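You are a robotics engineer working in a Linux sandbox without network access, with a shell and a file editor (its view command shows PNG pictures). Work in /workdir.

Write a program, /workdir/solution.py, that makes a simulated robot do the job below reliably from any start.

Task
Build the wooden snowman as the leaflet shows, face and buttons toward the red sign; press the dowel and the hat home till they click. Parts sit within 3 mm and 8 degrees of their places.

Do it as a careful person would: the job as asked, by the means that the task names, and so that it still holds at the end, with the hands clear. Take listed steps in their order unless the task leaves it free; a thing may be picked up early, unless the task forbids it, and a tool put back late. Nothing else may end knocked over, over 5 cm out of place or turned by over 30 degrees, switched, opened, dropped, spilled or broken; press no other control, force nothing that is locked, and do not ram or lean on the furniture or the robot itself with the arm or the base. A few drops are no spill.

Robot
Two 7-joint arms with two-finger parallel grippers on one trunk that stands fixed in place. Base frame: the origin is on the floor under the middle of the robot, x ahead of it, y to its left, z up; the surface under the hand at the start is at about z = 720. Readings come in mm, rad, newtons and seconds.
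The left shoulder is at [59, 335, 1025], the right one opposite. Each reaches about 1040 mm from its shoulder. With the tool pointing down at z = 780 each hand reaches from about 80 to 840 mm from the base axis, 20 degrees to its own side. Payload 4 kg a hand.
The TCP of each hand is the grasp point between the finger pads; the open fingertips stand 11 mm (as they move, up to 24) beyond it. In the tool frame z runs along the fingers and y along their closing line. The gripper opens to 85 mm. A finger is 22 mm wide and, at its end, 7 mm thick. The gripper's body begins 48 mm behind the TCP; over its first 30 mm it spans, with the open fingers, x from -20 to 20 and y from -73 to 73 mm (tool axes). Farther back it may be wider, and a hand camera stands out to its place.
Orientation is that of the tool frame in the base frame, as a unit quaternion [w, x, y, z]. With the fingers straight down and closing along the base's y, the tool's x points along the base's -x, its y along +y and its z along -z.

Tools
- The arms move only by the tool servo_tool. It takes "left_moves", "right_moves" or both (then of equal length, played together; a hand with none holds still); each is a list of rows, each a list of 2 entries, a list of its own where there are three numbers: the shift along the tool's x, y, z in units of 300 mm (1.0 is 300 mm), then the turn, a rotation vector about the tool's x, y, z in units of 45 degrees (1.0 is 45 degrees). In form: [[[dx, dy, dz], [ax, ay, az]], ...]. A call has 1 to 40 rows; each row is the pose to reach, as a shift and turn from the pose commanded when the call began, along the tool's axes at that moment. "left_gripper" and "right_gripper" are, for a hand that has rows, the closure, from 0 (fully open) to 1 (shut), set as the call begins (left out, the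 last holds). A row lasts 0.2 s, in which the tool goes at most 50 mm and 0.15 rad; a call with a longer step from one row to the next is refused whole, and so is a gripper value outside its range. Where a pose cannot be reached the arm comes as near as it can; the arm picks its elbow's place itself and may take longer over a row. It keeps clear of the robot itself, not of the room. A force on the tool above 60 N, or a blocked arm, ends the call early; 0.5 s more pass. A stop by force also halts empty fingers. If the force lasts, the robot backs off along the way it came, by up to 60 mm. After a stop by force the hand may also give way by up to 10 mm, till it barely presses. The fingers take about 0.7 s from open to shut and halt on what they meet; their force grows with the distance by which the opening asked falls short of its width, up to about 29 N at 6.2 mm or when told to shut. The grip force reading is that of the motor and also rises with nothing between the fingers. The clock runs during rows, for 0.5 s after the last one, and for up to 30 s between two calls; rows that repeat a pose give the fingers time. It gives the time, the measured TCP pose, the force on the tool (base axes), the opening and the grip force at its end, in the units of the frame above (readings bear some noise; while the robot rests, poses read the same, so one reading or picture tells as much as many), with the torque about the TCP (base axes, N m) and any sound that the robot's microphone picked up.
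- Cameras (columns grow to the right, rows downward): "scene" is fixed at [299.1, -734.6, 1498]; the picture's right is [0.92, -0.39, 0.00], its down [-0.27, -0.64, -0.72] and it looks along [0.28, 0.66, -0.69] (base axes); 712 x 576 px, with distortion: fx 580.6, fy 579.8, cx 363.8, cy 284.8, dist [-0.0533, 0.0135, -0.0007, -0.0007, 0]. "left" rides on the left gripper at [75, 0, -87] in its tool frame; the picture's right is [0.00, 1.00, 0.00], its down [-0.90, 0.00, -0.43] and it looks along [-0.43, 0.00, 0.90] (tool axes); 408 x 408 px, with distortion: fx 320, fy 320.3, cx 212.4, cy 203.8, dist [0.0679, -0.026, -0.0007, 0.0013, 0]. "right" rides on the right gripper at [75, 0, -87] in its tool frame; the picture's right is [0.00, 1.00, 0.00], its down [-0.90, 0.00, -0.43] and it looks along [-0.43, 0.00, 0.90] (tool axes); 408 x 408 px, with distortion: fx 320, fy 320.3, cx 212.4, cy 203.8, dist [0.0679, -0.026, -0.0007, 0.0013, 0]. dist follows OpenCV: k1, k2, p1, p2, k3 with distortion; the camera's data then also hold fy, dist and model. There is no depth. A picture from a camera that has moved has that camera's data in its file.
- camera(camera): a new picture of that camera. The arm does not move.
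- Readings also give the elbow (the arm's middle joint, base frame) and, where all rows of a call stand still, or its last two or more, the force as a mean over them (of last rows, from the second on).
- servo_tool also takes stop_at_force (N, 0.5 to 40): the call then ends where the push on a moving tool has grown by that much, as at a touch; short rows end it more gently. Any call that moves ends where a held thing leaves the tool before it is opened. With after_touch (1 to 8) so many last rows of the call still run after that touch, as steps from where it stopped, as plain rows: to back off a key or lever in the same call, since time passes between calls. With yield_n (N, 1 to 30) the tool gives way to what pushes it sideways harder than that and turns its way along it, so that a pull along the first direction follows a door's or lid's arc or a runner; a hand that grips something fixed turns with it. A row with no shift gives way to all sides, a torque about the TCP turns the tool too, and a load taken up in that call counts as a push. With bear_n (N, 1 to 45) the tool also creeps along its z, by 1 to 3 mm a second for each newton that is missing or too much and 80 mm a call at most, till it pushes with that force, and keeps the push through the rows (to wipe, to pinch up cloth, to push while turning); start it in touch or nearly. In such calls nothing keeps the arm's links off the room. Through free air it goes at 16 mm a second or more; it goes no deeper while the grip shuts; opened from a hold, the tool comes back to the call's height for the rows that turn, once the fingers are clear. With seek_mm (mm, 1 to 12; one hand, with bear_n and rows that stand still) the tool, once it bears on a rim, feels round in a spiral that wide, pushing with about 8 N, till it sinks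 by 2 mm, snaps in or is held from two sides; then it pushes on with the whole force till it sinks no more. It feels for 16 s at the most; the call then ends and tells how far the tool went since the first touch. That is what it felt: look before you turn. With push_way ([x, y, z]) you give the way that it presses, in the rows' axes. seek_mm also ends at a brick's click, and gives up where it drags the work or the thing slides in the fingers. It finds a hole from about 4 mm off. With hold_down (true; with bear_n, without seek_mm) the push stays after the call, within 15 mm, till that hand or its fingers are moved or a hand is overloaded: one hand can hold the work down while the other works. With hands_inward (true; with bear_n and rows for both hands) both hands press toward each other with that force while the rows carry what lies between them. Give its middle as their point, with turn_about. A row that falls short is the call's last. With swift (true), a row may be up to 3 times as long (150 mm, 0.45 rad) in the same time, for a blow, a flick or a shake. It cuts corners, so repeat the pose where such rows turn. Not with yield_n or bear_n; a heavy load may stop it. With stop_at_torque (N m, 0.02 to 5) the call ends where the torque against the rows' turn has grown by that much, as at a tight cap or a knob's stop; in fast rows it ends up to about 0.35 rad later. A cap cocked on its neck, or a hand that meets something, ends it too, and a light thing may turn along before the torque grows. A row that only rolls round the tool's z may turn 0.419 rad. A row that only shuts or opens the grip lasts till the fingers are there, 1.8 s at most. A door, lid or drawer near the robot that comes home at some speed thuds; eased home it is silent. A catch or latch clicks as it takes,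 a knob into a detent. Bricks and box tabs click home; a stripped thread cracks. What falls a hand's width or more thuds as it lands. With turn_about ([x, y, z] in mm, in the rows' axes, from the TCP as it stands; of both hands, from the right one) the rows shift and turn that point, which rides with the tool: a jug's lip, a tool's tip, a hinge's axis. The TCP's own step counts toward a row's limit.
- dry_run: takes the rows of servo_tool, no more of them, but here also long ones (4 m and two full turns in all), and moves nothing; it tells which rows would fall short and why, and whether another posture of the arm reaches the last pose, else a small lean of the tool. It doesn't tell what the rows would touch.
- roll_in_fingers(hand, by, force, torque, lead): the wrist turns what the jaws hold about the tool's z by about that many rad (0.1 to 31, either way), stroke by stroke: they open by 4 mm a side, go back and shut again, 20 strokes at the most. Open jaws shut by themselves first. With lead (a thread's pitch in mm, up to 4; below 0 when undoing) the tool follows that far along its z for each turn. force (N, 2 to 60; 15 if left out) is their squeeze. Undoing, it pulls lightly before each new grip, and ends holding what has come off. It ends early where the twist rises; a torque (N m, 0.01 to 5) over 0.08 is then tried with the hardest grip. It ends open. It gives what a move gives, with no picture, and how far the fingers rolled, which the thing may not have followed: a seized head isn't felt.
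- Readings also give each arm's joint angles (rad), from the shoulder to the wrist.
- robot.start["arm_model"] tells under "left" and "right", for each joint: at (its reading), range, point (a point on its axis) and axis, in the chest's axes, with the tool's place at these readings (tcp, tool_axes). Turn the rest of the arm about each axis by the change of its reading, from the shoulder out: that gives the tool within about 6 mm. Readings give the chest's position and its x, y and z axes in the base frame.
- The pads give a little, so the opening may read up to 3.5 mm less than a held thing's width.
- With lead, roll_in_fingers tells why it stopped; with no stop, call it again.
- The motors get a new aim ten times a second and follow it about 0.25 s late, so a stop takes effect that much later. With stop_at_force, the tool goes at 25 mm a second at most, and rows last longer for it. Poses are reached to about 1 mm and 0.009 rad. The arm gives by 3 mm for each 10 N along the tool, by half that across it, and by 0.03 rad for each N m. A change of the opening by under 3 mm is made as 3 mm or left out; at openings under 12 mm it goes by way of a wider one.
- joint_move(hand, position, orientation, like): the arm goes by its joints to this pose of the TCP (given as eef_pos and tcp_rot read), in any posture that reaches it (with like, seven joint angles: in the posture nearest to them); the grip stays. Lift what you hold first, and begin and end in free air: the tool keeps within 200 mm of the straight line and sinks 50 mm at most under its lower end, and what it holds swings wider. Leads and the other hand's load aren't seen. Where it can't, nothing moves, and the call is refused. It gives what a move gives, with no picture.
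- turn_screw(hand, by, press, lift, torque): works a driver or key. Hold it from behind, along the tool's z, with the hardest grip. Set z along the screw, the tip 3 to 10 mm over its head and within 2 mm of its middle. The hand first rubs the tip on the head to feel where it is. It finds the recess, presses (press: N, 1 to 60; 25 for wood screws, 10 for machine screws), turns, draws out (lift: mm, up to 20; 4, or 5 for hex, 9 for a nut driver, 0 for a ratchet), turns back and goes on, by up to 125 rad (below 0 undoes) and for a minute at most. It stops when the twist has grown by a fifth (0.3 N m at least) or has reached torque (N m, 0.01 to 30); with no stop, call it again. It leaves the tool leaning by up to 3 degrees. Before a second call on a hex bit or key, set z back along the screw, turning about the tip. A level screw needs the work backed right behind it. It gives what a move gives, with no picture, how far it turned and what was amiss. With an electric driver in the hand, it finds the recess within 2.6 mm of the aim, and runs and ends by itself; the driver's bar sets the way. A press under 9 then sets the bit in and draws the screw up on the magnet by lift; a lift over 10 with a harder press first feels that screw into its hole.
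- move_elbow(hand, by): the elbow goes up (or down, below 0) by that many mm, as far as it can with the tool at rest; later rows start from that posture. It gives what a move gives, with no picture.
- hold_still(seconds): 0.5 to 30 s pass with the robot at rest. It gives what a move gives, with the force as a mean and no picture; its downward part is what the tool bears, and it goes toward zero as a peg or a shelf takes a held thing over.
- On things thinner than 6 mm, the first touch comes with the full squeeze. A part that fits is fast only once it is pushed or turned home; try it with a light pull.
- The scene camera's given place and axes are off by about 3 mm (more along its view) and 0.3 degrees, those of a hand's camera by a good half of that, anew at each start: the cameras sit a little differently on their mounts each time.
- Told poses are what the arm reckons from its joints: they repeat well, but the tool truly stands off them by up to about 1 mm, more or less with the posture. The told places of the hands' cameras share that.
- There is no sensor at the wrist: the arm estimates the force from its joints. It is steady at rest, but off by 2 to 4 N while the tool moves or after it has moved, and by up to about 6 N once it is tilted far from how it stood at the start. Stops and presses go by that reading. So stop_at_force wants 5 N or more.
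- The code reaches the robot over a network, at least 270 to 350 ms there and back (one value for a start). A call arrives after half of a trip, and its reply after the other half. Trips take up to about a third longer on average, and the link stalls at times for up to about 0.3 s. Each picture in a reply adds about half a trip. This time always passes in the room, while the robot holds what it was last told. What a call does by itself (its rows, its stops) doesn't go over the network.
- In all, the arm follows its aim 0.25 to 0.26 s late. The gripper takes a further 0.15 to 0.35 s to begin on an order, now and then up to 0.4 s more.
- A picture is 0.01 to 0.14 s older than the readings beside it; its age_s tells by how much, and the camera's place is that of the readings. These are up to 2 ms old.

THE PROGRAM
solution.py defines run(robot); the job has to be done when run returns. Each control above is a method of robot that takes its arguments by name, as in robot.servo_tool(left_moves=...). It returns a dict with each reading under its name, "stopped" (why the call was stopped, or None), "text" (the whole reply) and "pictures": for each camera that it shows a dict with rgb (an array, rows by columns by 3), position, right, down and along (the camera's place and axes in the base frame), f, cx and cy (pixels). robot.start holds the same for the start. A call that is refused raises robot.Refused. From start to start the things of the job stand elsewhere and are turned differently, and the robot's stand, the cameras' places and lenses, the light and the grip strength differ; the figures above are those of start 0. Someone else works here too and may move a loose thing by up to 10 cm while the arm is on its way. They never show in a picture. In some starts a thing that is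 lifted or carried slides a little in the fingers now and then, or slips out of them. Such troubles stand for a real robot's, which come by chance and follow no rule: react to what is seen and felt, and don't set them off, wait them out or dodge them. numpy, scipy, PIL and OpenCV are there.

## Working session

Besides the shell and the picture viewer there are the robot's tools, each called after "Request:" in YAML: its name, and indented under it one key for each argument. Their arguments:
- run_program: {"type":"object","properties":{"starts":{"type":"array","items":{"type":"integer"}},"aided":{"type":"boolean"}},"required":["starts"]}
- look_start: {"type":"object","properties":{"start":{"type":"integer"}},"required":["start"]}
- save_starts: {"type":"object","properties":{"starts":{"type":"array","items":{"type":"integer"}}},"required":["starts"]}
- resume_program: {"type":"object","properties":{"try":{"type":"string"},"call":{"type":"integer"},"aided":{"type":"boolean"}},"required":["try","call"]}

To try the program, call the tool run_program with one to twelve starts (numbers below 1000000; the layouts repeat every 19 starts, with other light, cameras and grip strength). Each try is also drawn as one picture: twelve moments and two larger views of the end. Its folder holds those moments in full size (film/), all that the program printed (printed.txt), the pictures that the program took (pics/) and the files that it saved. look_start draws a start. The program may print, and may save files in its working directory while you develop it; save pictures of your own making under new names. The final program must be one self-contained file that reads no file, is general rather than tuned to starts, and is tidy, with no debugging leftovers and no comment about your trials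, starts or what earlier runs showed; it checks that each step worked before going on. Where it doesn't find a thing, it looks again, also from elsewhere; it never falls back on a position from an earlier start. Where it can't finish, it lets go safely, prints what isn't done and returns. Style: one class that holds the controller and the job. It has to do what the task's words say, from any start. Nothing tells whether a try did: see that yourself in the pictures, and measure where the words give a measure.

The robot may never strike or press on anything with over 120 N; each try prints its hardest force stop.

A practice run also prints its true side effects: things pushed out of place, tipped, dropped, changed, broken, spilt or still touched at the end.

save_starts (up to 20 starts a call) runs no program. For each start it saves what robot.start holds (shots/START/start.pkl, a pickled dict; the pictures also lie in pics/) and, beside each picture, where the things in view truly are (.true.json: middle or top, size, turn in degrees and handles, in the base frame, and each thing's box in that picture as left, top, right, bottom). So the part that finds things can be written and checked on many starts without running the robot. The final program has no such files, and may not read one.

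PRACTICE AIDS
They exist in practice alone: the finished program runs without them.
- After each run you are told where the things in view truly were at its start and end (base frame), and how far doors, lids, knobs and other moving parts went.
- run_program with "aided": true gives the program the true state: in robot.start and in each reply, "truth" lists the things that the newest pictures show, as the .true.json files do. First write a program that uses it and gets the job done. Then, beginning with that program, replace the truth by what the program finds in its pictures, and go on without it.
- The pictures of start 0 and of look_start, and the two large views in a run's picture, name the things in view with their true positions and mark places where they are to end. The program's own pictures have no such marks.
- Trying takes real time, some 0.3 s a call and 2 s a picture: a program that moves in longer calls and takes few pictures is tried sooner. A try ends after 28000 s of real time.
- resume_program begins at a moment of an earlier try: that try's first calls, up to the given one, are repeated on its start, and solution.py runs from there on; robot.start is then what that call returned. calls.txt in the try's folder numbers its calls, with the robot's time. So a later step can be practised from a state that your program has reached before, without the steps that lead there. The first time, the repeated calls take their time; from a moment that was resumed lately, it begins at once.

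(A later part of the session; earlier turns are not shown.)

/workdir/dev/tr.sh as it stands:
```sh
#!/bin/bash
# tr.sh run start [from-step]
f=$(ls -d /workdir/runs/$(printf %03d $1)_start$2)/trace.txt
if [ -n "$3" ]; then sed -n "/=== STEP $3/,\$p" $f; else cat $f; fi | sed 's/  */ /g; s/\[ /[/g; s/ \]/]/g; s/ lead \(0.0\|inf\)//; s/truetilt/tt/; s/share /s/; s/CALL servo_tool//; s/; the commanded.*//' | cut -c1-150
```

```bash
cd /workdir; cat simout/c.txt | cut -c1-200; dev/tr.sh 44 25 | grep -v "inspect .* [lr] 1 " | head -150
```

```text
L0 seed 2 stand [595. -66.] ok rows 3893 swings 17 pics 144 plans 15 room 0.09 low 5.1 79s moved ['large ball', 'head', 'brim', 'left twig']
L1 seed 2 stand [595. -65.] ok rows 2913 swings 12 pics 115 plans 12 room 0.08 low 7.4 63s moved []
L2 seed 2 stand [595. -65.] ok rows 2823 swings 12 pics 111 plans 11 room 0.03 low 7.3 60s moved []
L3 seed 2 stand [ 645. -115.] ok rows 2847 swings 13 pics 111 plans 11 room 0.13 low 5.4 51s moved ['large ball', 'buttoned ball', 'head', 'crown']
L4 seed 2 stand [ 645. -115.] ok rows 2731 swings 12 pics 111 plans 11 room 0.13 low 6.5 45s moved ['buttoned ball', 'scarf']
L5 seed 2 stand [595. -65.] ok rows 3167 swings 14 pics 129 plans 12 room 0.09 low 6.8 59s moved ['buttoned ball', 'scarf', 'brim']
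L6 seed 2 stand [595.  34.] ok rows 4163 swings 22 pics 157 plans 18 room 0.08 low 7.5 87s moved ['head']
L7 seed 2 stand [571. -21.] ok rows 3170 swings 15 pics 119 plans 13 room 0.12 low 5.2 64s moved ['stand', 'dowel', 'crown']
L8 seed 2 stand [596. -65.] ok rows 3571 swings 19 pics 144 plans 15 room 0.09 low 7.3 74s moved ['large ball', 'head', 'brim', 'right twig']
L9 seed 2 stand [ 530. -103.] ok rows 3340 swings 17 pics 129 plans 15 room 0.04 low 7.8 59s moved ['stand', 'dowel', 'head', 'brim', 'left twig']
L10 seed 2 stand [645. -65.] ok rows 3265 swings 12 pics 129 plans 12 room 0.08 low 6.6 62s moved ['scarf']
L11 seed 2 stand [595. -65.] ok rows 3235 swings 11 pics 123 plans 14 room 0.07 low -3.5 57s moved ['buttoned ball']
      1 LOW -3.5 left row 0/17 noarm -3.5 {'dowel': 2.5} ['carry', 'insert', 'sight', 'hover', 'go_to_best', 'go']
L12 seed 2 stand [ 594. -115.] ok rows 2877 swings 8 pics 111 plans 11 room 0.06 low 5.4 57s moved ['scarf']
L13 seed 2 stand [ 646. -115.] ok rows 2744 swings 12 pics 111 plans 11 room 0.15 low 5.4 61s moved ['crown']
L14 seed 2 stand [561. -48.] UNDONE ['scarf'] rows 4488 swings 34 pics 183 plans 25 room 0.07 low 5.2 89s moved ['stand', 'dowel', 'head']
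      12 >> scarf RuntimeError('there is no free way to the scarf') ['amend', 'carry', 'take']
      1 review wrong ['scarf']
L15 seed 2 stand [595. -15.] ok rows 3517 swings 29 pics 139 plans 14 room 0.06 low 5.2 80s moved ['dowel', 'crown', 'right twig']
L16 seed 2 stand [ 596. -115.] ok rows 2890 swings 14 pics 110 plans 11 room 0.07 low 7.8 64s moved ['nose']
L17 seed 2 stand [595. -65.] ok rows 2943 swings 11 pics 116 plans 12 room 0.14 low 9.3 61s moved ['left twig']
L18 seed 2 stand [ 645. -115.] ok rows 3181 swings 23 pics 129 plans 12 room 0.11 low 5.3 63s moved ['scarf']
L0 seed 3 stand [595. -66.] ok rows 3379 swings 17 pics 134 plans 13 room 0.10 low 6.2 70s moved ['buttoned ball', 'crown', 'nose']
L1 seed 3 stand [595. -65.] ok rows 3648 swings 18 pics 143 plans 15 room 0.04 low 6.4 72s moved ['brim']
L2 seed 3 stand [595. -65.] ok rows 3176 swings 10 pics 124 plans 14 room 0.14 low 6.8 67s moved ['scarf', 'crown', 'left twig', 'right twig']
L3 seed 3 stand [572. -73.] ok rows 2962 swings 13 pics 115 plans 12 room 0.10 low 7.8 61s moved ['stand', 'large ball']
L4 seed 3 stand [ 645. -115.] ok rows 2965 swings 15 pics 116 plans 12 room 0.15 low 6.4 59s moved ['scarf', 'head', 'brim', 'right twig']
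L5 seed 3 stand [595. -65.] ok rows 2659 swings 10 pics 106 plans 10 room 0.08 low 5.8 51s moved ['scarf', 'nose']
L6 seed 3 stand [585.  65.] ok rows 3483 swings 21 pics 139 plans 14 room 0.05 low 9.0 72s moved ['stand', 'scarf']
L7 seed 3 stand [595. -15.] ok rows 2934 swings 14 pics 116 plans 12 room 0.06 low 5.2 64s moved ['scarf', 'crown', 'left twig']
L8 seed 3 stand [596. -65.] ok rows 3100 swings 13 pics 129 plans 12 room 0.07 low 6.8 66s moved ['scarf']
L9 seed 3 stand [574. -84.] ok rows 2959 swings 14 pics 116 plans 12 room 0.16 low 7.7 55s moved ['stand', 'large ball', 'left twig']
L10 seed 3 stand [645. -65.] ok rows 2851 swings 8 pics 111 plans 11 room 0.08 low 7.0 60s moved ['scarf', 'brim', 'crown']
L11 seed 3 stand [529. -93.] ok rows 3981 swings 22 pics 148 plans 16 room 0.14 low -13.9 132s moved ['stand', 'dowel', 'buttoned ball']
      1 LOW -13.9 left row 0/12 noarm -13.9 {} ['carry', 'insert', 'sight', 'hover', 'go_to_best', 'go']
      2 >> left twig LookupError('no hand can get there') ['amend', 'carry', 'plug', '__enter__', 'pressing', 'nearest_to']
[0 2161s] === STEP buttoned ball
[6 2181s] inspect buttoned ball l 2 [593.9 31.9 810.7] az -175.9 tilt 0.2 s0.94 lead 2.8 err [-0.1 -0.1 -0.3] yaw 0.1 tt 0
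[6 2181s] === DONE buttoned ball
[6 2181s] === STEP scarf
[10 2189s] inspect scarf l 2 [593.8 32.2 833.2] az -139.0 tilt 0.1 s0.82 err [-2.2 -4.8 -0.8] yaw 0.0 tt 0
[10 2189s] PLAN scarf right cost 219 pick az 16 tilt 82 camaz 16 put az -11 tilt 82 camaz -11 [592. 32. 834.] yaw -166 grip [-8.4 -0. 29.5]
[16 2209s] take scarf r 1 [591.8 31.6 834.] az -140.1 tilt 0.0 s0.93 err [-4.2 -5.4 -0.] yaw -1.1 tt 0
[34 2262s] inspect head l 2 [594.7 32.3 853.4] az 174.0 tilt 0.9 s0.90 lead 3.2 err [-0.3 0.3 -0.6] yaw 1.0 tt 0
[38 2269s] inspect scarf l 2 [594.4 32. 832.6] az -147.9 tilt 2.2 s0.88 err [-2.6 -5. -1.4] yaw 0.1 tt 0
[38 2269s] PLAN scarf right cost 129 pick az 7 tilt 82 camaz 7 put az -21 tilt 82 camaz -21 [592. 33. 834.] yaw -176 grip [-8.4 -0. 29.5]
[43 2286s] take scarf r 1 [592.7 31.7 834.] az -148.6 tilt 0.0 s0.85 err [-4.3 -5.3 -0.] yaw -0.6 tt 0
[61 2336s] inspect head l 2 [594.8 31.6 853.8] az 159.0 tilt 3.2 s0.78 lead 2.4 err [-0.2 -0.4 -0.2] yaw 2.0 tt 0
[65 2346s] inspect scarf l 2 [594.9 32.5 832.5] az -158.3 tilt 3.1 s0.77 err [-3.1 -3.5 -1.5] yaw -0.3 tt 0
[65 2346s] >> scarf: no hand can get at the scarf
[73 2370s] inspect head l 2 [594.8 31.6 853.7] az 158.6 tilt 2.1 s0.77 lead 2.3 err [-0.2 -0.4 -0.3] yaw 1.6 tt 0
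[79 2387s] inspect scarf l 2 [595. 32.1 832.7] az -158.5 tilt 1.9 s0.85 err [-3. -3.9 -1.3] yaw -0.5 tt 0
[79 2387s] >> scarf: no hand can get at the scarf
[87 2411s] inspect head l 2 [594.9 31.5 853.7] az 158.5 tilt 1.7 s0.77 lead 2.4 err [-0.1 -0.5 -0.3] yaw 1.5 tt 0
[91 2424s] inspect scarf l 2 [594.9 31.8 832.1] az -158.1 tilt 3.3 s0.84 err [-3.1 -4.2 -1.9] yaw -0.1 tt 0
[91 2424s] >> scarf: no hand can get at the scarf
[99 2449s] inspect head l 2 [595.1 31.6 854.] az 158.4 tilt 2.1 s0.77 lead 2.7 err [0.1 -0.4 -0.] yaw 1.4 tt 0
[103 2459s] inspect scarf l 2 [594.9 31.9 832.3] az -158.2 tilt 3.4 s0.83 err [-3.1 -4.1 -1.7] yaw -0.2 tt 0
[103 2459s] >> scarf: no hand can get at the scarf
[103 2459s] === FAILED scarf
[103 2459s] === STEP head
[109 2482s] inspect head l 2 [595.1 31.7 853.7] az 158.6 tilt 2.5 s0.73 lead 2.3 err [0.1 -0.3 -0.3] yaw 1.6 tt 0
[109 2482s] PLAN head right cost 98 pick az -36 tilt 75 camaz -36 put az -11 tilt 75 camaz -11 [593. 33. 854.] yaw -176 grip [-0. 0. 11.1]
[112 2495s] take head r 1 [594.8 32.3 854.] az 158.2 tilt 0.0 s0.92 err [-0.2 0.3 -0.] yaw 1.2 tt 0
[131 2545s] inspect head l 2 [595.6 31.9 854.3] az -176.6 tilt 1.1 s0.80 lead 2.5 err [-0.4 -0.1 0.3] yaw 1.4 tt 0
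[131 2545s] === DONE head
[131 2545s] === STEP crown
[136 2561s] inspect crown l 2 [596. 31.8 889.] az -120.8 tilt 2.3 s0.92 err [0. -0.2 1.] yaw 130.2 tt 1
[148 2581s] pushed crown short 1.5 clicks 2
[156 2598s] inspect crown l 2 [597.1 31.1 887.7] az -121.1 tilt 2.2 s0.59 err [3.1 4.1 -0.3] yaw 129.9 tt 2
[162 2610s] inspect crown l 2 [596.5 29.9 886.6] az -174.7 tilt 1.7 s0.60 err [2.5 2.9 -1.4] yaw 76.3 tt 2
[162 2610s] >> crown: cannot make out how the crown lies
[168 2622s] inspect crown l 2 [596.2 29.7 888.] az -179.2 tilt 2.3 s0.59 err [2.2 2.7 -0.] yaw 71.8 tt 2
[174 2634s] inspect crown l 2 [596.2 29.8 888.4] az -176.3 tilt 4.3 s0.59 err [2.2 2.8 0.4] yaw 74.7 tt 2
[174 2634s] >> crown: cannot make out how the crown lies
[180 2646s] inspect crown l 2 [592.3 26.1 880.3] az -177.7 tilt 6.1 s0.45 err [-1.7 -0.9 -7.7] yaw 73.3 tt 2
[186 2658s] inspect crown l 2 [596.5 29.5 887.] az -175.0 tilt 1.7 s0.57 err [2.5 2.5 -1.] yaw 76.0 tt 2
[186 2658s] >> crown: cannot make out how the crown lies
[192 2669s] inspect crown l 2 [593. 26.2 879.4] az -173.2 tilt 4.7 s0.49 err [-1. -0.8 -8.6] yaw 77.8 tt 2
[198 2680s] inspect crown l 2 [597. 30.8 885.8] az -177.3 tilt 1.0 s0.57 err [3. 3.8 -2.2] yaw 73.7 tt 2
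[198 2680s] >> crown: cannot make out how the crown lies
[204 2693s] inspect crown l 2 [595.6 29.5 888.2] az -176.6 tilt 4.1 s0.61 err [1.6 2.5 0.2] yaw 74.4 tt 2
[210 2705s] inspect crown l 2 [593.3 26.5 879.5] az -177.3 tilt 2.2 s0.43 err [-0.7 -0.5 -8.5] yaw 73.7 tt 2
[210 2705s] >> crown: cannot make out how the crown lies
[210 2705s] === FAILED crown
[210 2705s] === STEP nose
[214 2713s] inspect nose l 2 [565. 26.9 854.2] az 163.7 tilt 91.4 s0.96 err [1. -0.1 0.2] yaw 0.2 tt 61
[214 2713s] === DONE nose
[214 2713s] === STEP left twig
[220 2728s] inspect left twig l 2 [590.1 66.6 828.8] az -83.3 tilt 64.0 s0.93 err [2.1 0.6 -0.2] yaw 0.3 tt 26
[220 2728s] === DONE left twig
[220 2728s] === STEP right twig
[224 2738s] inspect right twig r 2 [597.9 -7.5 827.] az 99.1 tilt 67.3 s0.95 err [-0.1 -0.5 -0.] yaw 0.2 tt 23
[224 2738s] === DONE right twig
[224 2738s] === STEP buttoned ball
[230 2763s] inspect buttoned ball l 2 [593.5 29.9 811.] az -172.2 tilt 1.6 s0.88 lead 2.8 err [0.5 -0.1 -0.] yaw -0.2 tt 2
[230 2763s] PLAN buttoned ball left cost 57 pick az -97 tilt 90 camaz -117 put az -101 tilt 90 camaz -50 [592. 32. 811.] yaw -176 grip [0. 0. 10.]
[235 2782s] take buttoned ball l 1 [593.4 31. 811.] az -172.1 tilt 0.0 s0.92 err [0.4 1. -0.] yaw -0.1 tt 2
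[248 2813s] inspect buttoned ball l 2 [592.8 30. 811.4] az -175.9 tilt 0.6 s0.85 lead 4.0 err [-0.2 -0. 0.4] yaw 0.1 tt 1
[248 2813s] === DONE buttoned ball
[248 2813s] === STEP scarf
[252 2825s] inspect scarf l 2 [592.7 30.2 833.7] az -157.8 tilt 1.5 s0.74 err [-3.3 -3.8 -0.3] yaw 0.2 tt 1
[252 2825s] PLAN scarf right cost 117 pick az 17 tilt 82 camaz 17 put az -1 tilt 82 camaz -1 [593. 33. 834.] yaw -176 grip [-8.4 -0. 29.5]
[258 2844s] take scarf r 1 [591.3 29.5 834.] az -158.5 tilt 0.0 s0.89 err [-4.7 -4.5 0.] yaw -0.5 tt 1
[263 2851s]  None ['heard: thud']
[275 2893s] inspect head l 2 [593.9 31.1 853.6] az -178.5 tilt 0.9 s0.89 lead 1.4 err [-0.1 0.1 -0.4] yaw 1.5 tt 0
[279 2900s] inspect scarf l 2 [593.8 30.9 833.2] az -159.0 tilt 2.1 s0.83 err [-3.2 -4.1 -0.8] yaw 0.0 tt 0
[279 2900s] PLAN scarf right cost 138 pick az 16 tilt 82 camaz 16 put az -1 tilt 82 camaz -1 [592. 32. 834.] yaw -176 grip [-8.4 -0. 29.5]
[284 2918s] take scarf r 1 [592. 30.2 834.] az -159.7 tilt 0.0 s0.94 err [-5. -4.8 0.] yaw -0.7 tt 0
[302 2971s] inspect head l 2 [594.2 30.4 854.2] az 171.6 tilt 0.3 s0.85 lead 4.2 err [-0.8 -0.6 0.2] yaw 0.6 tt 0
[307 2986s] inspect scarf l 2 [594.4 31.1 833.] az -164.7 tilt 1.4 s0.83 err [-3.6 -3.9 -1.] yaw -0.7 tt 0
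[307 2986s] PLAN scarf right cost 129 pick az -10 tilt 82 camaz -10 put az -21 tilt 82 camaz -21 [593. 33. 834.] yaw -176 grip [-8.4 -0. 29.5]
[312 3003s] take scarf r 1 [592.7 31. 833.9] az -165.4 tilt 0.0 s0.96 err [-5.3 -4. -0.1] yaw -1.4 tt 0
[328 3052s] inspect head l 2 [594.7 30.7 854.1] az 160.0 tilt 1.4 s0.82 lead 4.1 err [-0.3 -0.3 0.1] yaw 0.0 tt 0
[332 3061s] inspect scarf l 2 [594.3 31.1 833.2] az -174.5 tilt 1.5 s0.78 err [-4.7 -2.9 -0.8] yaw -0.5 tt 0
[332 3061s] === DONE scarf
[332 3061s] === STEP head
[338 3080s] inspect head l 2 [594.7 30.4 853.9] az 159.5 tilt 0.6 s0.84 lead 4.6 err [-0.3 -0.6 -0.1] yaw -0.5 tt 0
[338 3080s] PLAN head right cost 186 pick az -21 tilt 75 camaz -21 put az -6 tilt 75 camaz -6 [593. 32. 854.] yaw 174 grip [-0. -0. 11.1]
[341 3094s] take head r 1 [594. 30.8 854.] az 159.6 tilt 0.0 s0.94 err [-1. -0.2 0.] yaw -0.4 tt 0
[356 3132s] inspect head l 2 [594.8 30.1 854.1] az 175.1 tilt 1.0 s0.82 lead 3.5 err [-0.2 0.1 0.1] yaw 1.1 tt 0
[356 3132s] PLAN head right cost 73 pick az -5 tilt 75 camaz 175 put az 4 tilt 75 camaz -176 [593. 33. 854.] yaw -176 grip [0. 0. 11.1]
[362 3157s] take head r 1 [594.5 30.4 854.] az 174.6 tilt 0.0 s0.92 err [-0.5 0.4 0.] yaw 0.6 tt 0
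[379 3205s] inspect head l 2 [593.9 30. 853.9] az -175.9 tilt 1.3 s0.81 lead 2.9 err [-1.1 -1. -0.1] yaw 1.1 tt 0
[379 3205s] === DONE head
[379 3205s] === STEP crown
[384 3220s] inspect crown l 2 [594.9 29.5 888.7] az -173.5 tilt 3.6 s0.89 err [-0.1 -0.5 -0.3] yaw 77.5 tt 1
[395 3239s] pushed crown short 1.9 clicks 2
[403 3255s] inspect crown l 2 [597. 30.7 887.7] az -176.3 tilt 1.5 s0.56 err [4. 4.7 -0.3] yaw 74.7 tt 3
[409 3268s] inspect crown l 2 [595. 28.7 888.4] az -174.9 tilt 1.0 s0.61 err [2. 2.7 0.4] yaw 76.1 tt 3
[409 3268s] >> crown: cannot make out how the crown lies
[415 3280s] inspect crown l 2 [592.8 25.8 878.8] az 179.8 tilt 2.6 s0.48 err [-0.2 -0.2 -9.2] yaw 70.8 tt 3
[421 3292s] inspect crown l 2 [592.9 25.5 879.2] az -172.7 tilt 3.3 s0.47 err [-0.1 -0.5 -8.8] yaw 78.3 tt 3
[421 3292s] >> crown: cannot make out how the crown lies
[427 3303s] inspect crown l 2 [596.5 29.9 886.3] az -176.2 tilt 2.2 s0.60 err [3.5 3.9 -1.7] yaw 74.8 tt 3
[433 3314s] inspect crown l 2 [595.9 29.3 887.] az -170.8 tilt 1.3 s0.61 err [2.9 3.3 -1.] yaw 80.2 tt 3
[433 3314s] >> crown: cannot make out how the crown lies
[439 3326s] inspect crown l 2 [596.9 30.4 885.5] az -176.2 tilt 2.4 s0.52 err [3.9 4.4 -2.5] yaw 74.8 tt 3
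[445 3337s] inspect crown l 2 [592.9 25.5 879.2] az 178.5 tilt 2.7 s0.49 err [-0.1 -0.5 -8.8] yaw 69.5 tt 3
[445 3337s] >> crown: cannot make out how the crown lies
[451 3349s] inspect crown l 2 [592.5 25.8 879.7] az -167.4 tilt 5.6 s0.42 err [-0.5 -0.2 -8.3] yaw 83.6 tt 3
[457 3361s] inspect crown l 2 [592.5 25.3 879.8] az 176.4 tilt 2.7 s0.49 err [-0.5 -0.7 -8.2] yaw 67.4 tt 3
[457 3361s] >> crown: cannot make out how the crown lies
[457 3361s] === FAILED crown
[457 3361s] === STEP nose
[461 3369s] inspect nose l 2 [561.9 30.2 855.7] az 9.3 tilt 88.3 s0.34 err [-0.1 19.2 103.7] yaw 80.0 tt 73
[478 3404s] inspect nose l 2 [560.9 10.4 755.5] az -62.3 tilt 86.7 s0.81 err [-1.1 -0.6 3.5] yaw 1.3 tt 73
[478 3404s] === STEP head
[483 3419s] inspect head l 2 [593.4 27.7 854.6] az 179.9 tilt 2.1 s0.89 lead 7.9 err [0.4 -0.3 0.6] yaw -0.1 tt 1
[483 3419s] PLAN head right cost 61 pick az 75 tilt 75 camaz 75 put az 79 tilt 75 camaz 79 [593. 32. 854.] yaw -176 grip [-0. -0. 11.1]
[486 3428s] take head r 1 [592.8 28. 854.] az -179.9 tilt 0.0 s0.94 err [-0.2 -0. 0.] yaw 0.1 tt 1
[501 3460s] inspect head l 2 [593.8 27.9 854.3] az -177.2 tilt 2.1 s0.88 lead 7.9 err [-0.2 -0.1 0.3] yaw -0.2 tt 1
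[501 3460s] === DONE head
[507 3474s] inspect nose l 2 [562.5 10.4 751.2] az 103.5 tilt 94.2 s0.82 err [0.5 -0.6 -0.8] yaw -2.9 tt 73
[507 3474s] >> nose: no hand can get at the nose
[513 3486s] inspect nose l 2 [562.2 10.5 751.5] az 88.8 tilt 90.5 s0.87 err [0.2 -0.5 -0.5] yaw -0.8 tt 73
[513 3486s] >> nose: no hand can get at the nose
[519 3496s] inspect nose l 2 [562.1 10.5 751.2] az 106.5 tilt 92.1 s0.84 err [0.1 -0.5 -0.8] yaw -1.6 tt 73
[519 3496s] >> nose: no hand can get at the nose
[525 3507s] inspect nose l 2 [561.2 10.8 752.8] az -67.6 tilt 79.1 s0.71 err [-0.8 -0.2 0.8] yaw 3.4 tt 73
[525 3507s] >> nose: no hand can get at the nose
[531 3517s] inspect nose l 2 [562.1 10.4 752.2] az 121.4 tilt 92.2 s0.86 err [0.1 -0.6 0.2] yaw -1.4 tt 73
[531 3517s] >> nose: no hand can get at the nose
[531 3517s] === FAILED nose
[531 3517s] === STEP left twig
[536 3534s] inspect left twig l 2 [591.7 68.3 827.7] az -86.4 tilt 62.8 s0.89 err [-0.3 1.3 -0.3] yaw 1.1 tt 25
[536 3534s] === DONE left twig
[536 3534s] === STEP right twig
[540 3543s] inspect right twig r 2 [595. -7.1 827.5] az 92.4 tilt 66.5 s0.95 err [0. -1.1 0.5] yaw -1.0 tt 24
[540 3543s] === DONE right twig
[540 3543s] === STEP buttoned ball
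[546 3566s] inspect buttoned ball l 2 [593.2 30.6 811.3] az -177.3 tilt 0.7 s0.89 lead 2.8 err [0.2 -0.4 0.3] yaw -0.3 tt 1
[546 3566s] === DONE buttoned ball
[546 3566s] === STEP scarf
[550 3578s] inspect scarf l 2 [593.4 30.8 834.3] az -177.8 tilt 0.8 s0.75 err [-4.6 -2.2 0.3] yaw -0.8 tt 1
[550 3578s] === DONE scarf
[550 3578s] === STEP head
[554 3585s] inspect head l 2 [594. 28.1 854.1] az -176.7 tilt 2.0 s0.89 lead 7.1 err [-0. 0.1 0.1] yaw 0.3 tt 1
[554 3585s] === DONE head
[554 3585s] === STEP crown
[558 3592s] inspect crown l 2 [593.8 27.5 889.4] az -175.8 tilt 3.4 s0.92 err [-0.2 0.5 0.4] yaw 75.2 tt 2
[568 3610s] pushed crown short 1.5 clicks 2
[577 3629s] inspect crown l 2 [592.6 32.5 889.2] az -178.0 tilt 0.8 s0.84 err [-0.4 -0.5 0.2] yaw 73.0 tt 0
[577 3629s] === DONE crown
[577 3629s] === STEP nose
[581 3638s] inspect nose l 2 [561.3 10.1 754.8] az -75.2 tilt 76.8 s0.60 err [-0.7 -0.9 2.8] yaw 3.7 tt 73
```

View /workdir/runs/044_start25/film.png

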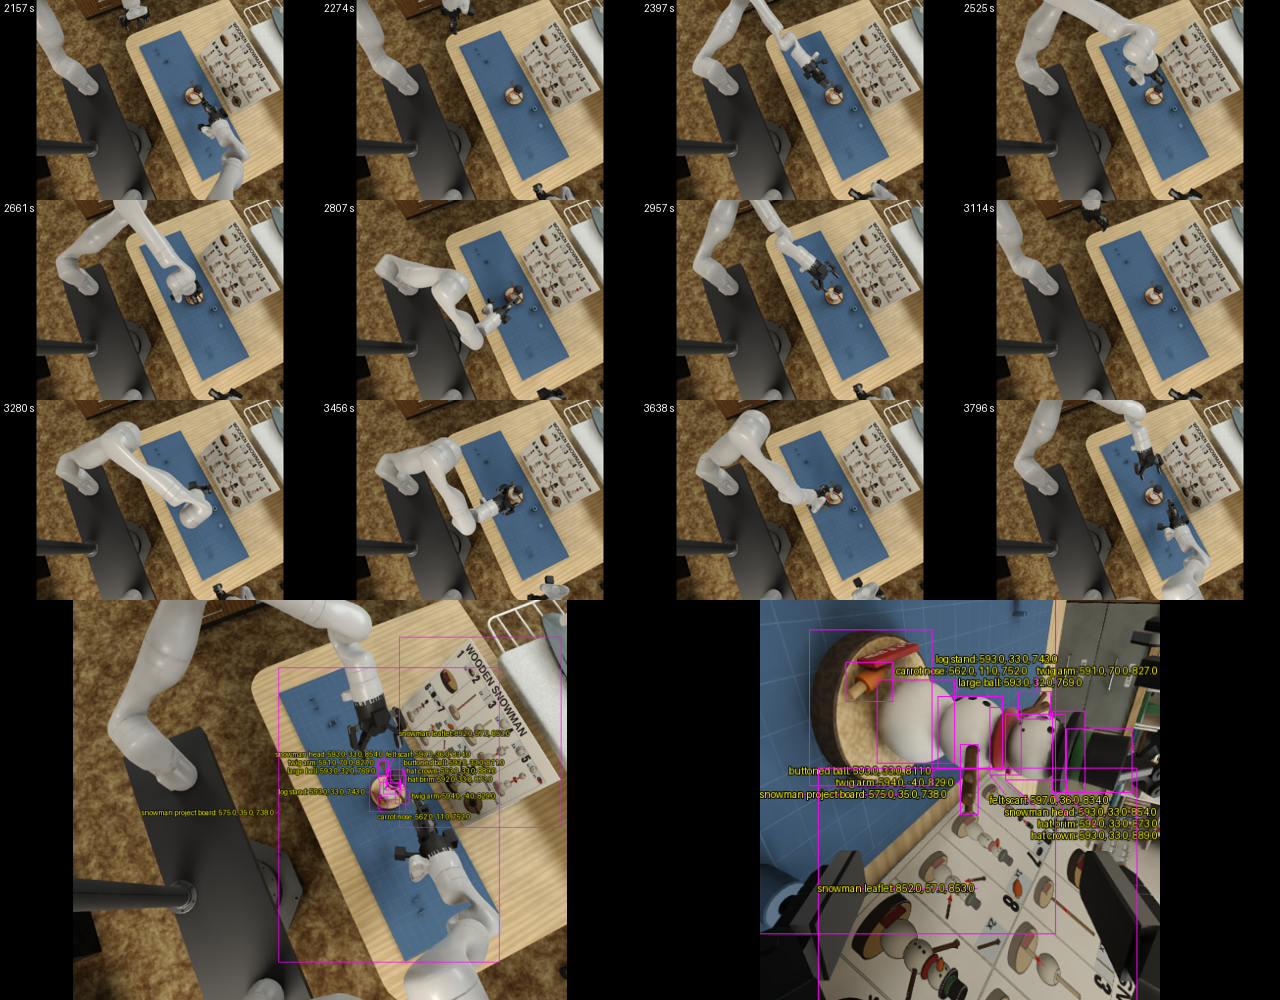

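```bash
cd /workdir && cat dev/calls.py; python dev/calls.py 44:25 256 268; echo; python dev/calls.py 44:25 136 152; echo;  python dev/calls.py 44:25 558 572
```

```text
# calls.py run first last hand
exec(open('/workdir/dev/lib.py').read())
C=pickle.load(open(rundir(sys.argv[1])+'/calls.pkl','rb')); lo,hi=int(sys.argv[2]),int(sys.argv[3])
for n,name,k,aim,fn,r in C:
    if lo<=n<=hi and name!='camera':
        h='left' if 'left_moves' in k or k.get('hand')=='left' else 'right'
        T=tl(r|{'pictures':{}},h)
        print(n,fn[:8],h[0],k.get(h+'_moves'),f"{r['clock']:.0f}",'at',place(T).round(1),'rot',turn_of(T@inverse(aim[h])).round(1),'prevaim-at',(place(aim[h])-place(T)).round(1),'F',np.array(r[h+'_ft_force']),'w',r[h+'_gripper_width'],r[h+'_finger_force'])
256 take r None 2842 at [ 519.2    7.8 1059.8] rot [-54.9 -75.1  86. ] prevaim-at [ -89.2 -437.8    0.2] F [-4.3 -2.3  3.4] w 56.5 0.0
257 take r 7 2844 at [518.6   7.2 853.1] rot [ 0.1 -0.1  0.3] prevaim-at [ -0.    0.1 206.9] F [-3.9 -1.   4.8] w 56.5 0.1
259 take r 5 2847 at [557.7  19.2 848. ] rot [ 0.1 -0.   0.1] prevaim-at [-39.1 -11.9   5.4] F [-4.5 -0.3  4.3] w 56.5 0.0
260 push r 2 2848 at [562.5  20.9 847.3] rot [-0.  -0.   0.2] prevaim-at [-5.3 -1.8  0.4] F [-6.  -3.9  3.5] w 56.5 0.0
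261 push r 2 2849 at [565.4  21.7 846. ] rot [ 0.1 -0.1  0.3] prevaim-at [-3.6 -1.1  0.6] F [-6.8 -1.5  5.2] w 56.5 0.1
262 grip r 2 2851 at [565.3  21.7 845.9] rot [ 0.1 -0.1  0.3] prevaim-at [-0. -0.  0.] F [-6.5 -0.9  4.6] w 35.2 0.0
263 carry r 8 2853 at [564.7  31.3 846.6] rot [ -0.    0.2 -18.2] prevaim-at [ 0.6 -9.6 -0.7] F [-3.9 -3.2  3.9] w 35.2 0.1
264 draw_bac r 2 2855 at [564.7  31.2 846.7] rot [0.  0.2 0.2] prevaim-at [-0.7 -0.6 -0.8] F [-3.9 -3.2  3.8] w 56.5 0.1
265 draw_bac r 5 2857 at [519.4  31.6 852.5] rot [0.  0.2 0.2] prevaim-at [44.6 -1.  -6.6] F [-2.5 -1.2  1.8] w 56.5 0.1
266 <genexpr r 7 2860 at [ 519.8   31.6 1060.5] rot [0.  0.2 0.2] prevaim-at [  -0.4   -0.1 -208.3] F [-4.1  0.   4.5] w 56.5 0.0
267 <genexpr r None 2869 at [ 429.8 -430.2 1060.7] rot [ 1.2 82.1  0.9] prevaim-at [ 89.6 461.7  -0.7] F [-0.8 -1.1  0.2] w 56.5 0.1
268 <genexpr r 4 2870 at [ 430.6 -429.8 1000.5] rot [ 0.2  0.1 -0.1] prevaim-at [-0.6 -0.2 59.5] F [-0.3 -3.4  0.9] w 56.5 0.1

137 narrow l 2 2564 at [558.5  20.1 941.7] rot [0.1 0.1 0. ] prevaim-at [ 0.2  0.6 -0.3] F [ 5.1 -3.2 -2.3] w 0.0 33.2
138 <genexpr l 16 2568 at [595.8  31.4 937.5] rot [-34.3  47.8  97.3] prevaim-at [-37.1 -10.7   3.9] F [ 1.1 -1.1 -2.2] w 0.0 33.7
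139 push l 2 2570 at [596.3  31.2 934.1] rot [0.1 0.  0. ] prevaim-at [-0.1  0.1  4.3] F [ 2.1 -0.8 -2.6] w 0.0 33.9
140 push l 2 2571 at [596.   31.4 929.8] rot [0.1 0.  0. ] prevaim-at [ 0.6 -0.2  4.6] F [ 2.4 -1.3 -2.1] w 0.0 33.5
141 push l 2 2572 at [596.2  31.1 925.7] rot [0.1 0.  0. ] prevaim-at [0.3 0.2 4.7] F [ 2.8 -0.8 -1.6] w 0.0 33.7
142 push l 2 2573 at [596.3  31.  925.4] rot [0.1 0.  0. ] prevaim-at [0.3 0.2 1. ] F [ 2.2 -0.5 -1.4] w 0.0 33.7
143 push l 2 2575 at [596.2  30.9 925.3] rot [-0. -0.  0.] prevaim-at [ 0.5  0.4 -0. ] F [ 2.  -0.6  0.4] w 0.0 33.5
144 push l 2 2576 at [596.2  31.8 925.5] rot [0. 0. 0.] prevaim-at [ 0.2 -0.2 -1.1] F [ 1.3 -1.1 -0.9] w 0.0 33.2
145 push l 2 2577 at [593.7  32.  925.2] rot [-0.1 -0.   0. ] prevaim-at [ 3.  -0.5  1. ] F [ 1.3 -0.8  0.9] w 0.0 33.3
146 push l 2 2578 at [592.7  32.7 925.2] rot [0. 0. 0.] prevaim-at [ 0.4 -0.3 -1.5] F [ 2.9 -2.1  4.9] w 0.0 31.7
147 push l 2 2580 at [592.1  32.5 924.9] rot [-0.2 -0.4  0. ] prevaim-at [-0.3  0.7 -3.7] F [ 3.1 -1.8  8.1] w 0.0 31.3
148 push l 2 2581 at [592.3  33.  924.9] rot [-0.2 -0.3  0.2] prevaim-at [-1.1  0.5 -6.2] F [ 3.1 -2.4 10.5] w 0.0 31.5
149 pressing l 3 2582 at [592.4  32.9 925. ] rot [-0.2 -0.4  0.2] prevaim-at [-1.4  1.  -8.8] F [ 2.9 -1.6 -1.8] w 0.0 33.4
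150 pressing l 5 2584 at [592.8  32.7 950.6] rot [0.1 0.1 0.1] prevaim-at [ -0.2  -0.1 -25. ] F [ 3.  -1.  -3.7] w 0.0 33.9
151 <genexpr l 8 2587 at [558.2  32.4 863.8] rot [  6.9 -16.7 -44.6] prevaim-at [34.4  0.2 86.8] F [ 1.9 -3.8 -1.9] w 84.8 0.1

559 narrow l 2 3595 at [573.3  52.6 944.6] rot [-0.1  0.   0.1] prevaim-at [-1.   0.6  0. ] F [ 1.6 -3.1 -2.5] w 0.0 31.4
560 <genexpr l 15 3599 at [594.5  26.1 938.7] rot [ 49.1 -19.5 -60.6] prevaim-at [-22.2  27.1   5.9] F [ 2.7 -0.7 -0.6] w 0.0 32.3
561 push l 2 3600 at [593.9  27.7 934.2] rot [-0.3 -0.1 -0. ] prevaim-at [ 0.3 -0.8  4.6] F [ 2.3 -1.4 -1.4] w 0.0 31.5
562 push l 2 3602 at [594.5  26.4 930.3] rot [-0.3 -0.1 -0. ] prevaim-at [-0.7  1.4  4.5] F [ 4.1 -2.2 -1.5] w 0.0 30.8
563 push l 2 3603 at [594.4  26.6 926.2] rot [-0.3 -0.1 -0. ] prevaim-at [-0.5  0.8  4.6] F [ 1.9 -1.9 -0.8] w 0.0 31.8
564 push l 2 3604 at [593.4  26.9 925.7] rot [-0.3 -0.1 -0. ] prevaim-at [0.3 0.8 1.1] F [ 2.5 -3.1 -2.3] w 0.0 31.3
565 push l 3 3606 at [593.1  31.2 925.4] rot [-0.3 -0.2 -0.1] prevaim-at [ 0.5 -3.4  0.2] F [ 2.2 -3.7  1.6] w 0.0 31.5
566 push l 2 3607 at [593.4  31.9 925.4] rot [-0.3  0.  -0.1] prevaim-at [-0.5  1.  -2.3] F [ 3.3 -4.1  4.4] w 0.0 32.0
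567 push l 2 3608 at [592.6  31.8 925.3] rot [-0.5 -0.5 -0.1] prevaim-at [-0.7  1.9 -4.7] F [ 3.1 -2.9  5.4] w 0.0 31.6
568 push l 2 3610 at [592.9  32.3 925.3] rot [-0.6 -0.4 -0.1] prevaim-at [-1.9  1.8 -7.2] F [ 3.4 -3.  10. ] w 0.0 31.3
569 pressing l 3 3611 at [592.9  32.6 925.4] rot [-0.5 -0.6 -0.1] prevaim-at [-2.5  1.9 -9.8] F [ 3.4 -2.8 -0.7] w 0.0 31.6
570 pressing l 5 3613 at [593.2  32.7 950.4] rot [-0.2  0.1 -0.1] prevaim-at [ -0.5   0.4 -25.2] F [ 0.5 -2.  -5. ] w 0.0 31.5
571 <genexpr l 22 3618 at [561.5  31.1 990. ] rot [  23.1   -3.3 -163.1] prevaim-at [ 31.2   2.  -39.8] F [ 2.5 -2.7 -0.6] w 85.2 0.1
572 <genexpr l 6 3621 at [559.6  32.  864.4] rot [  4.3  -1.6 -15. ] prevaim-at [  1.9  -0.1 125.8] F [ 5.  -1.8 -2.7] w 85.2 0.1
```

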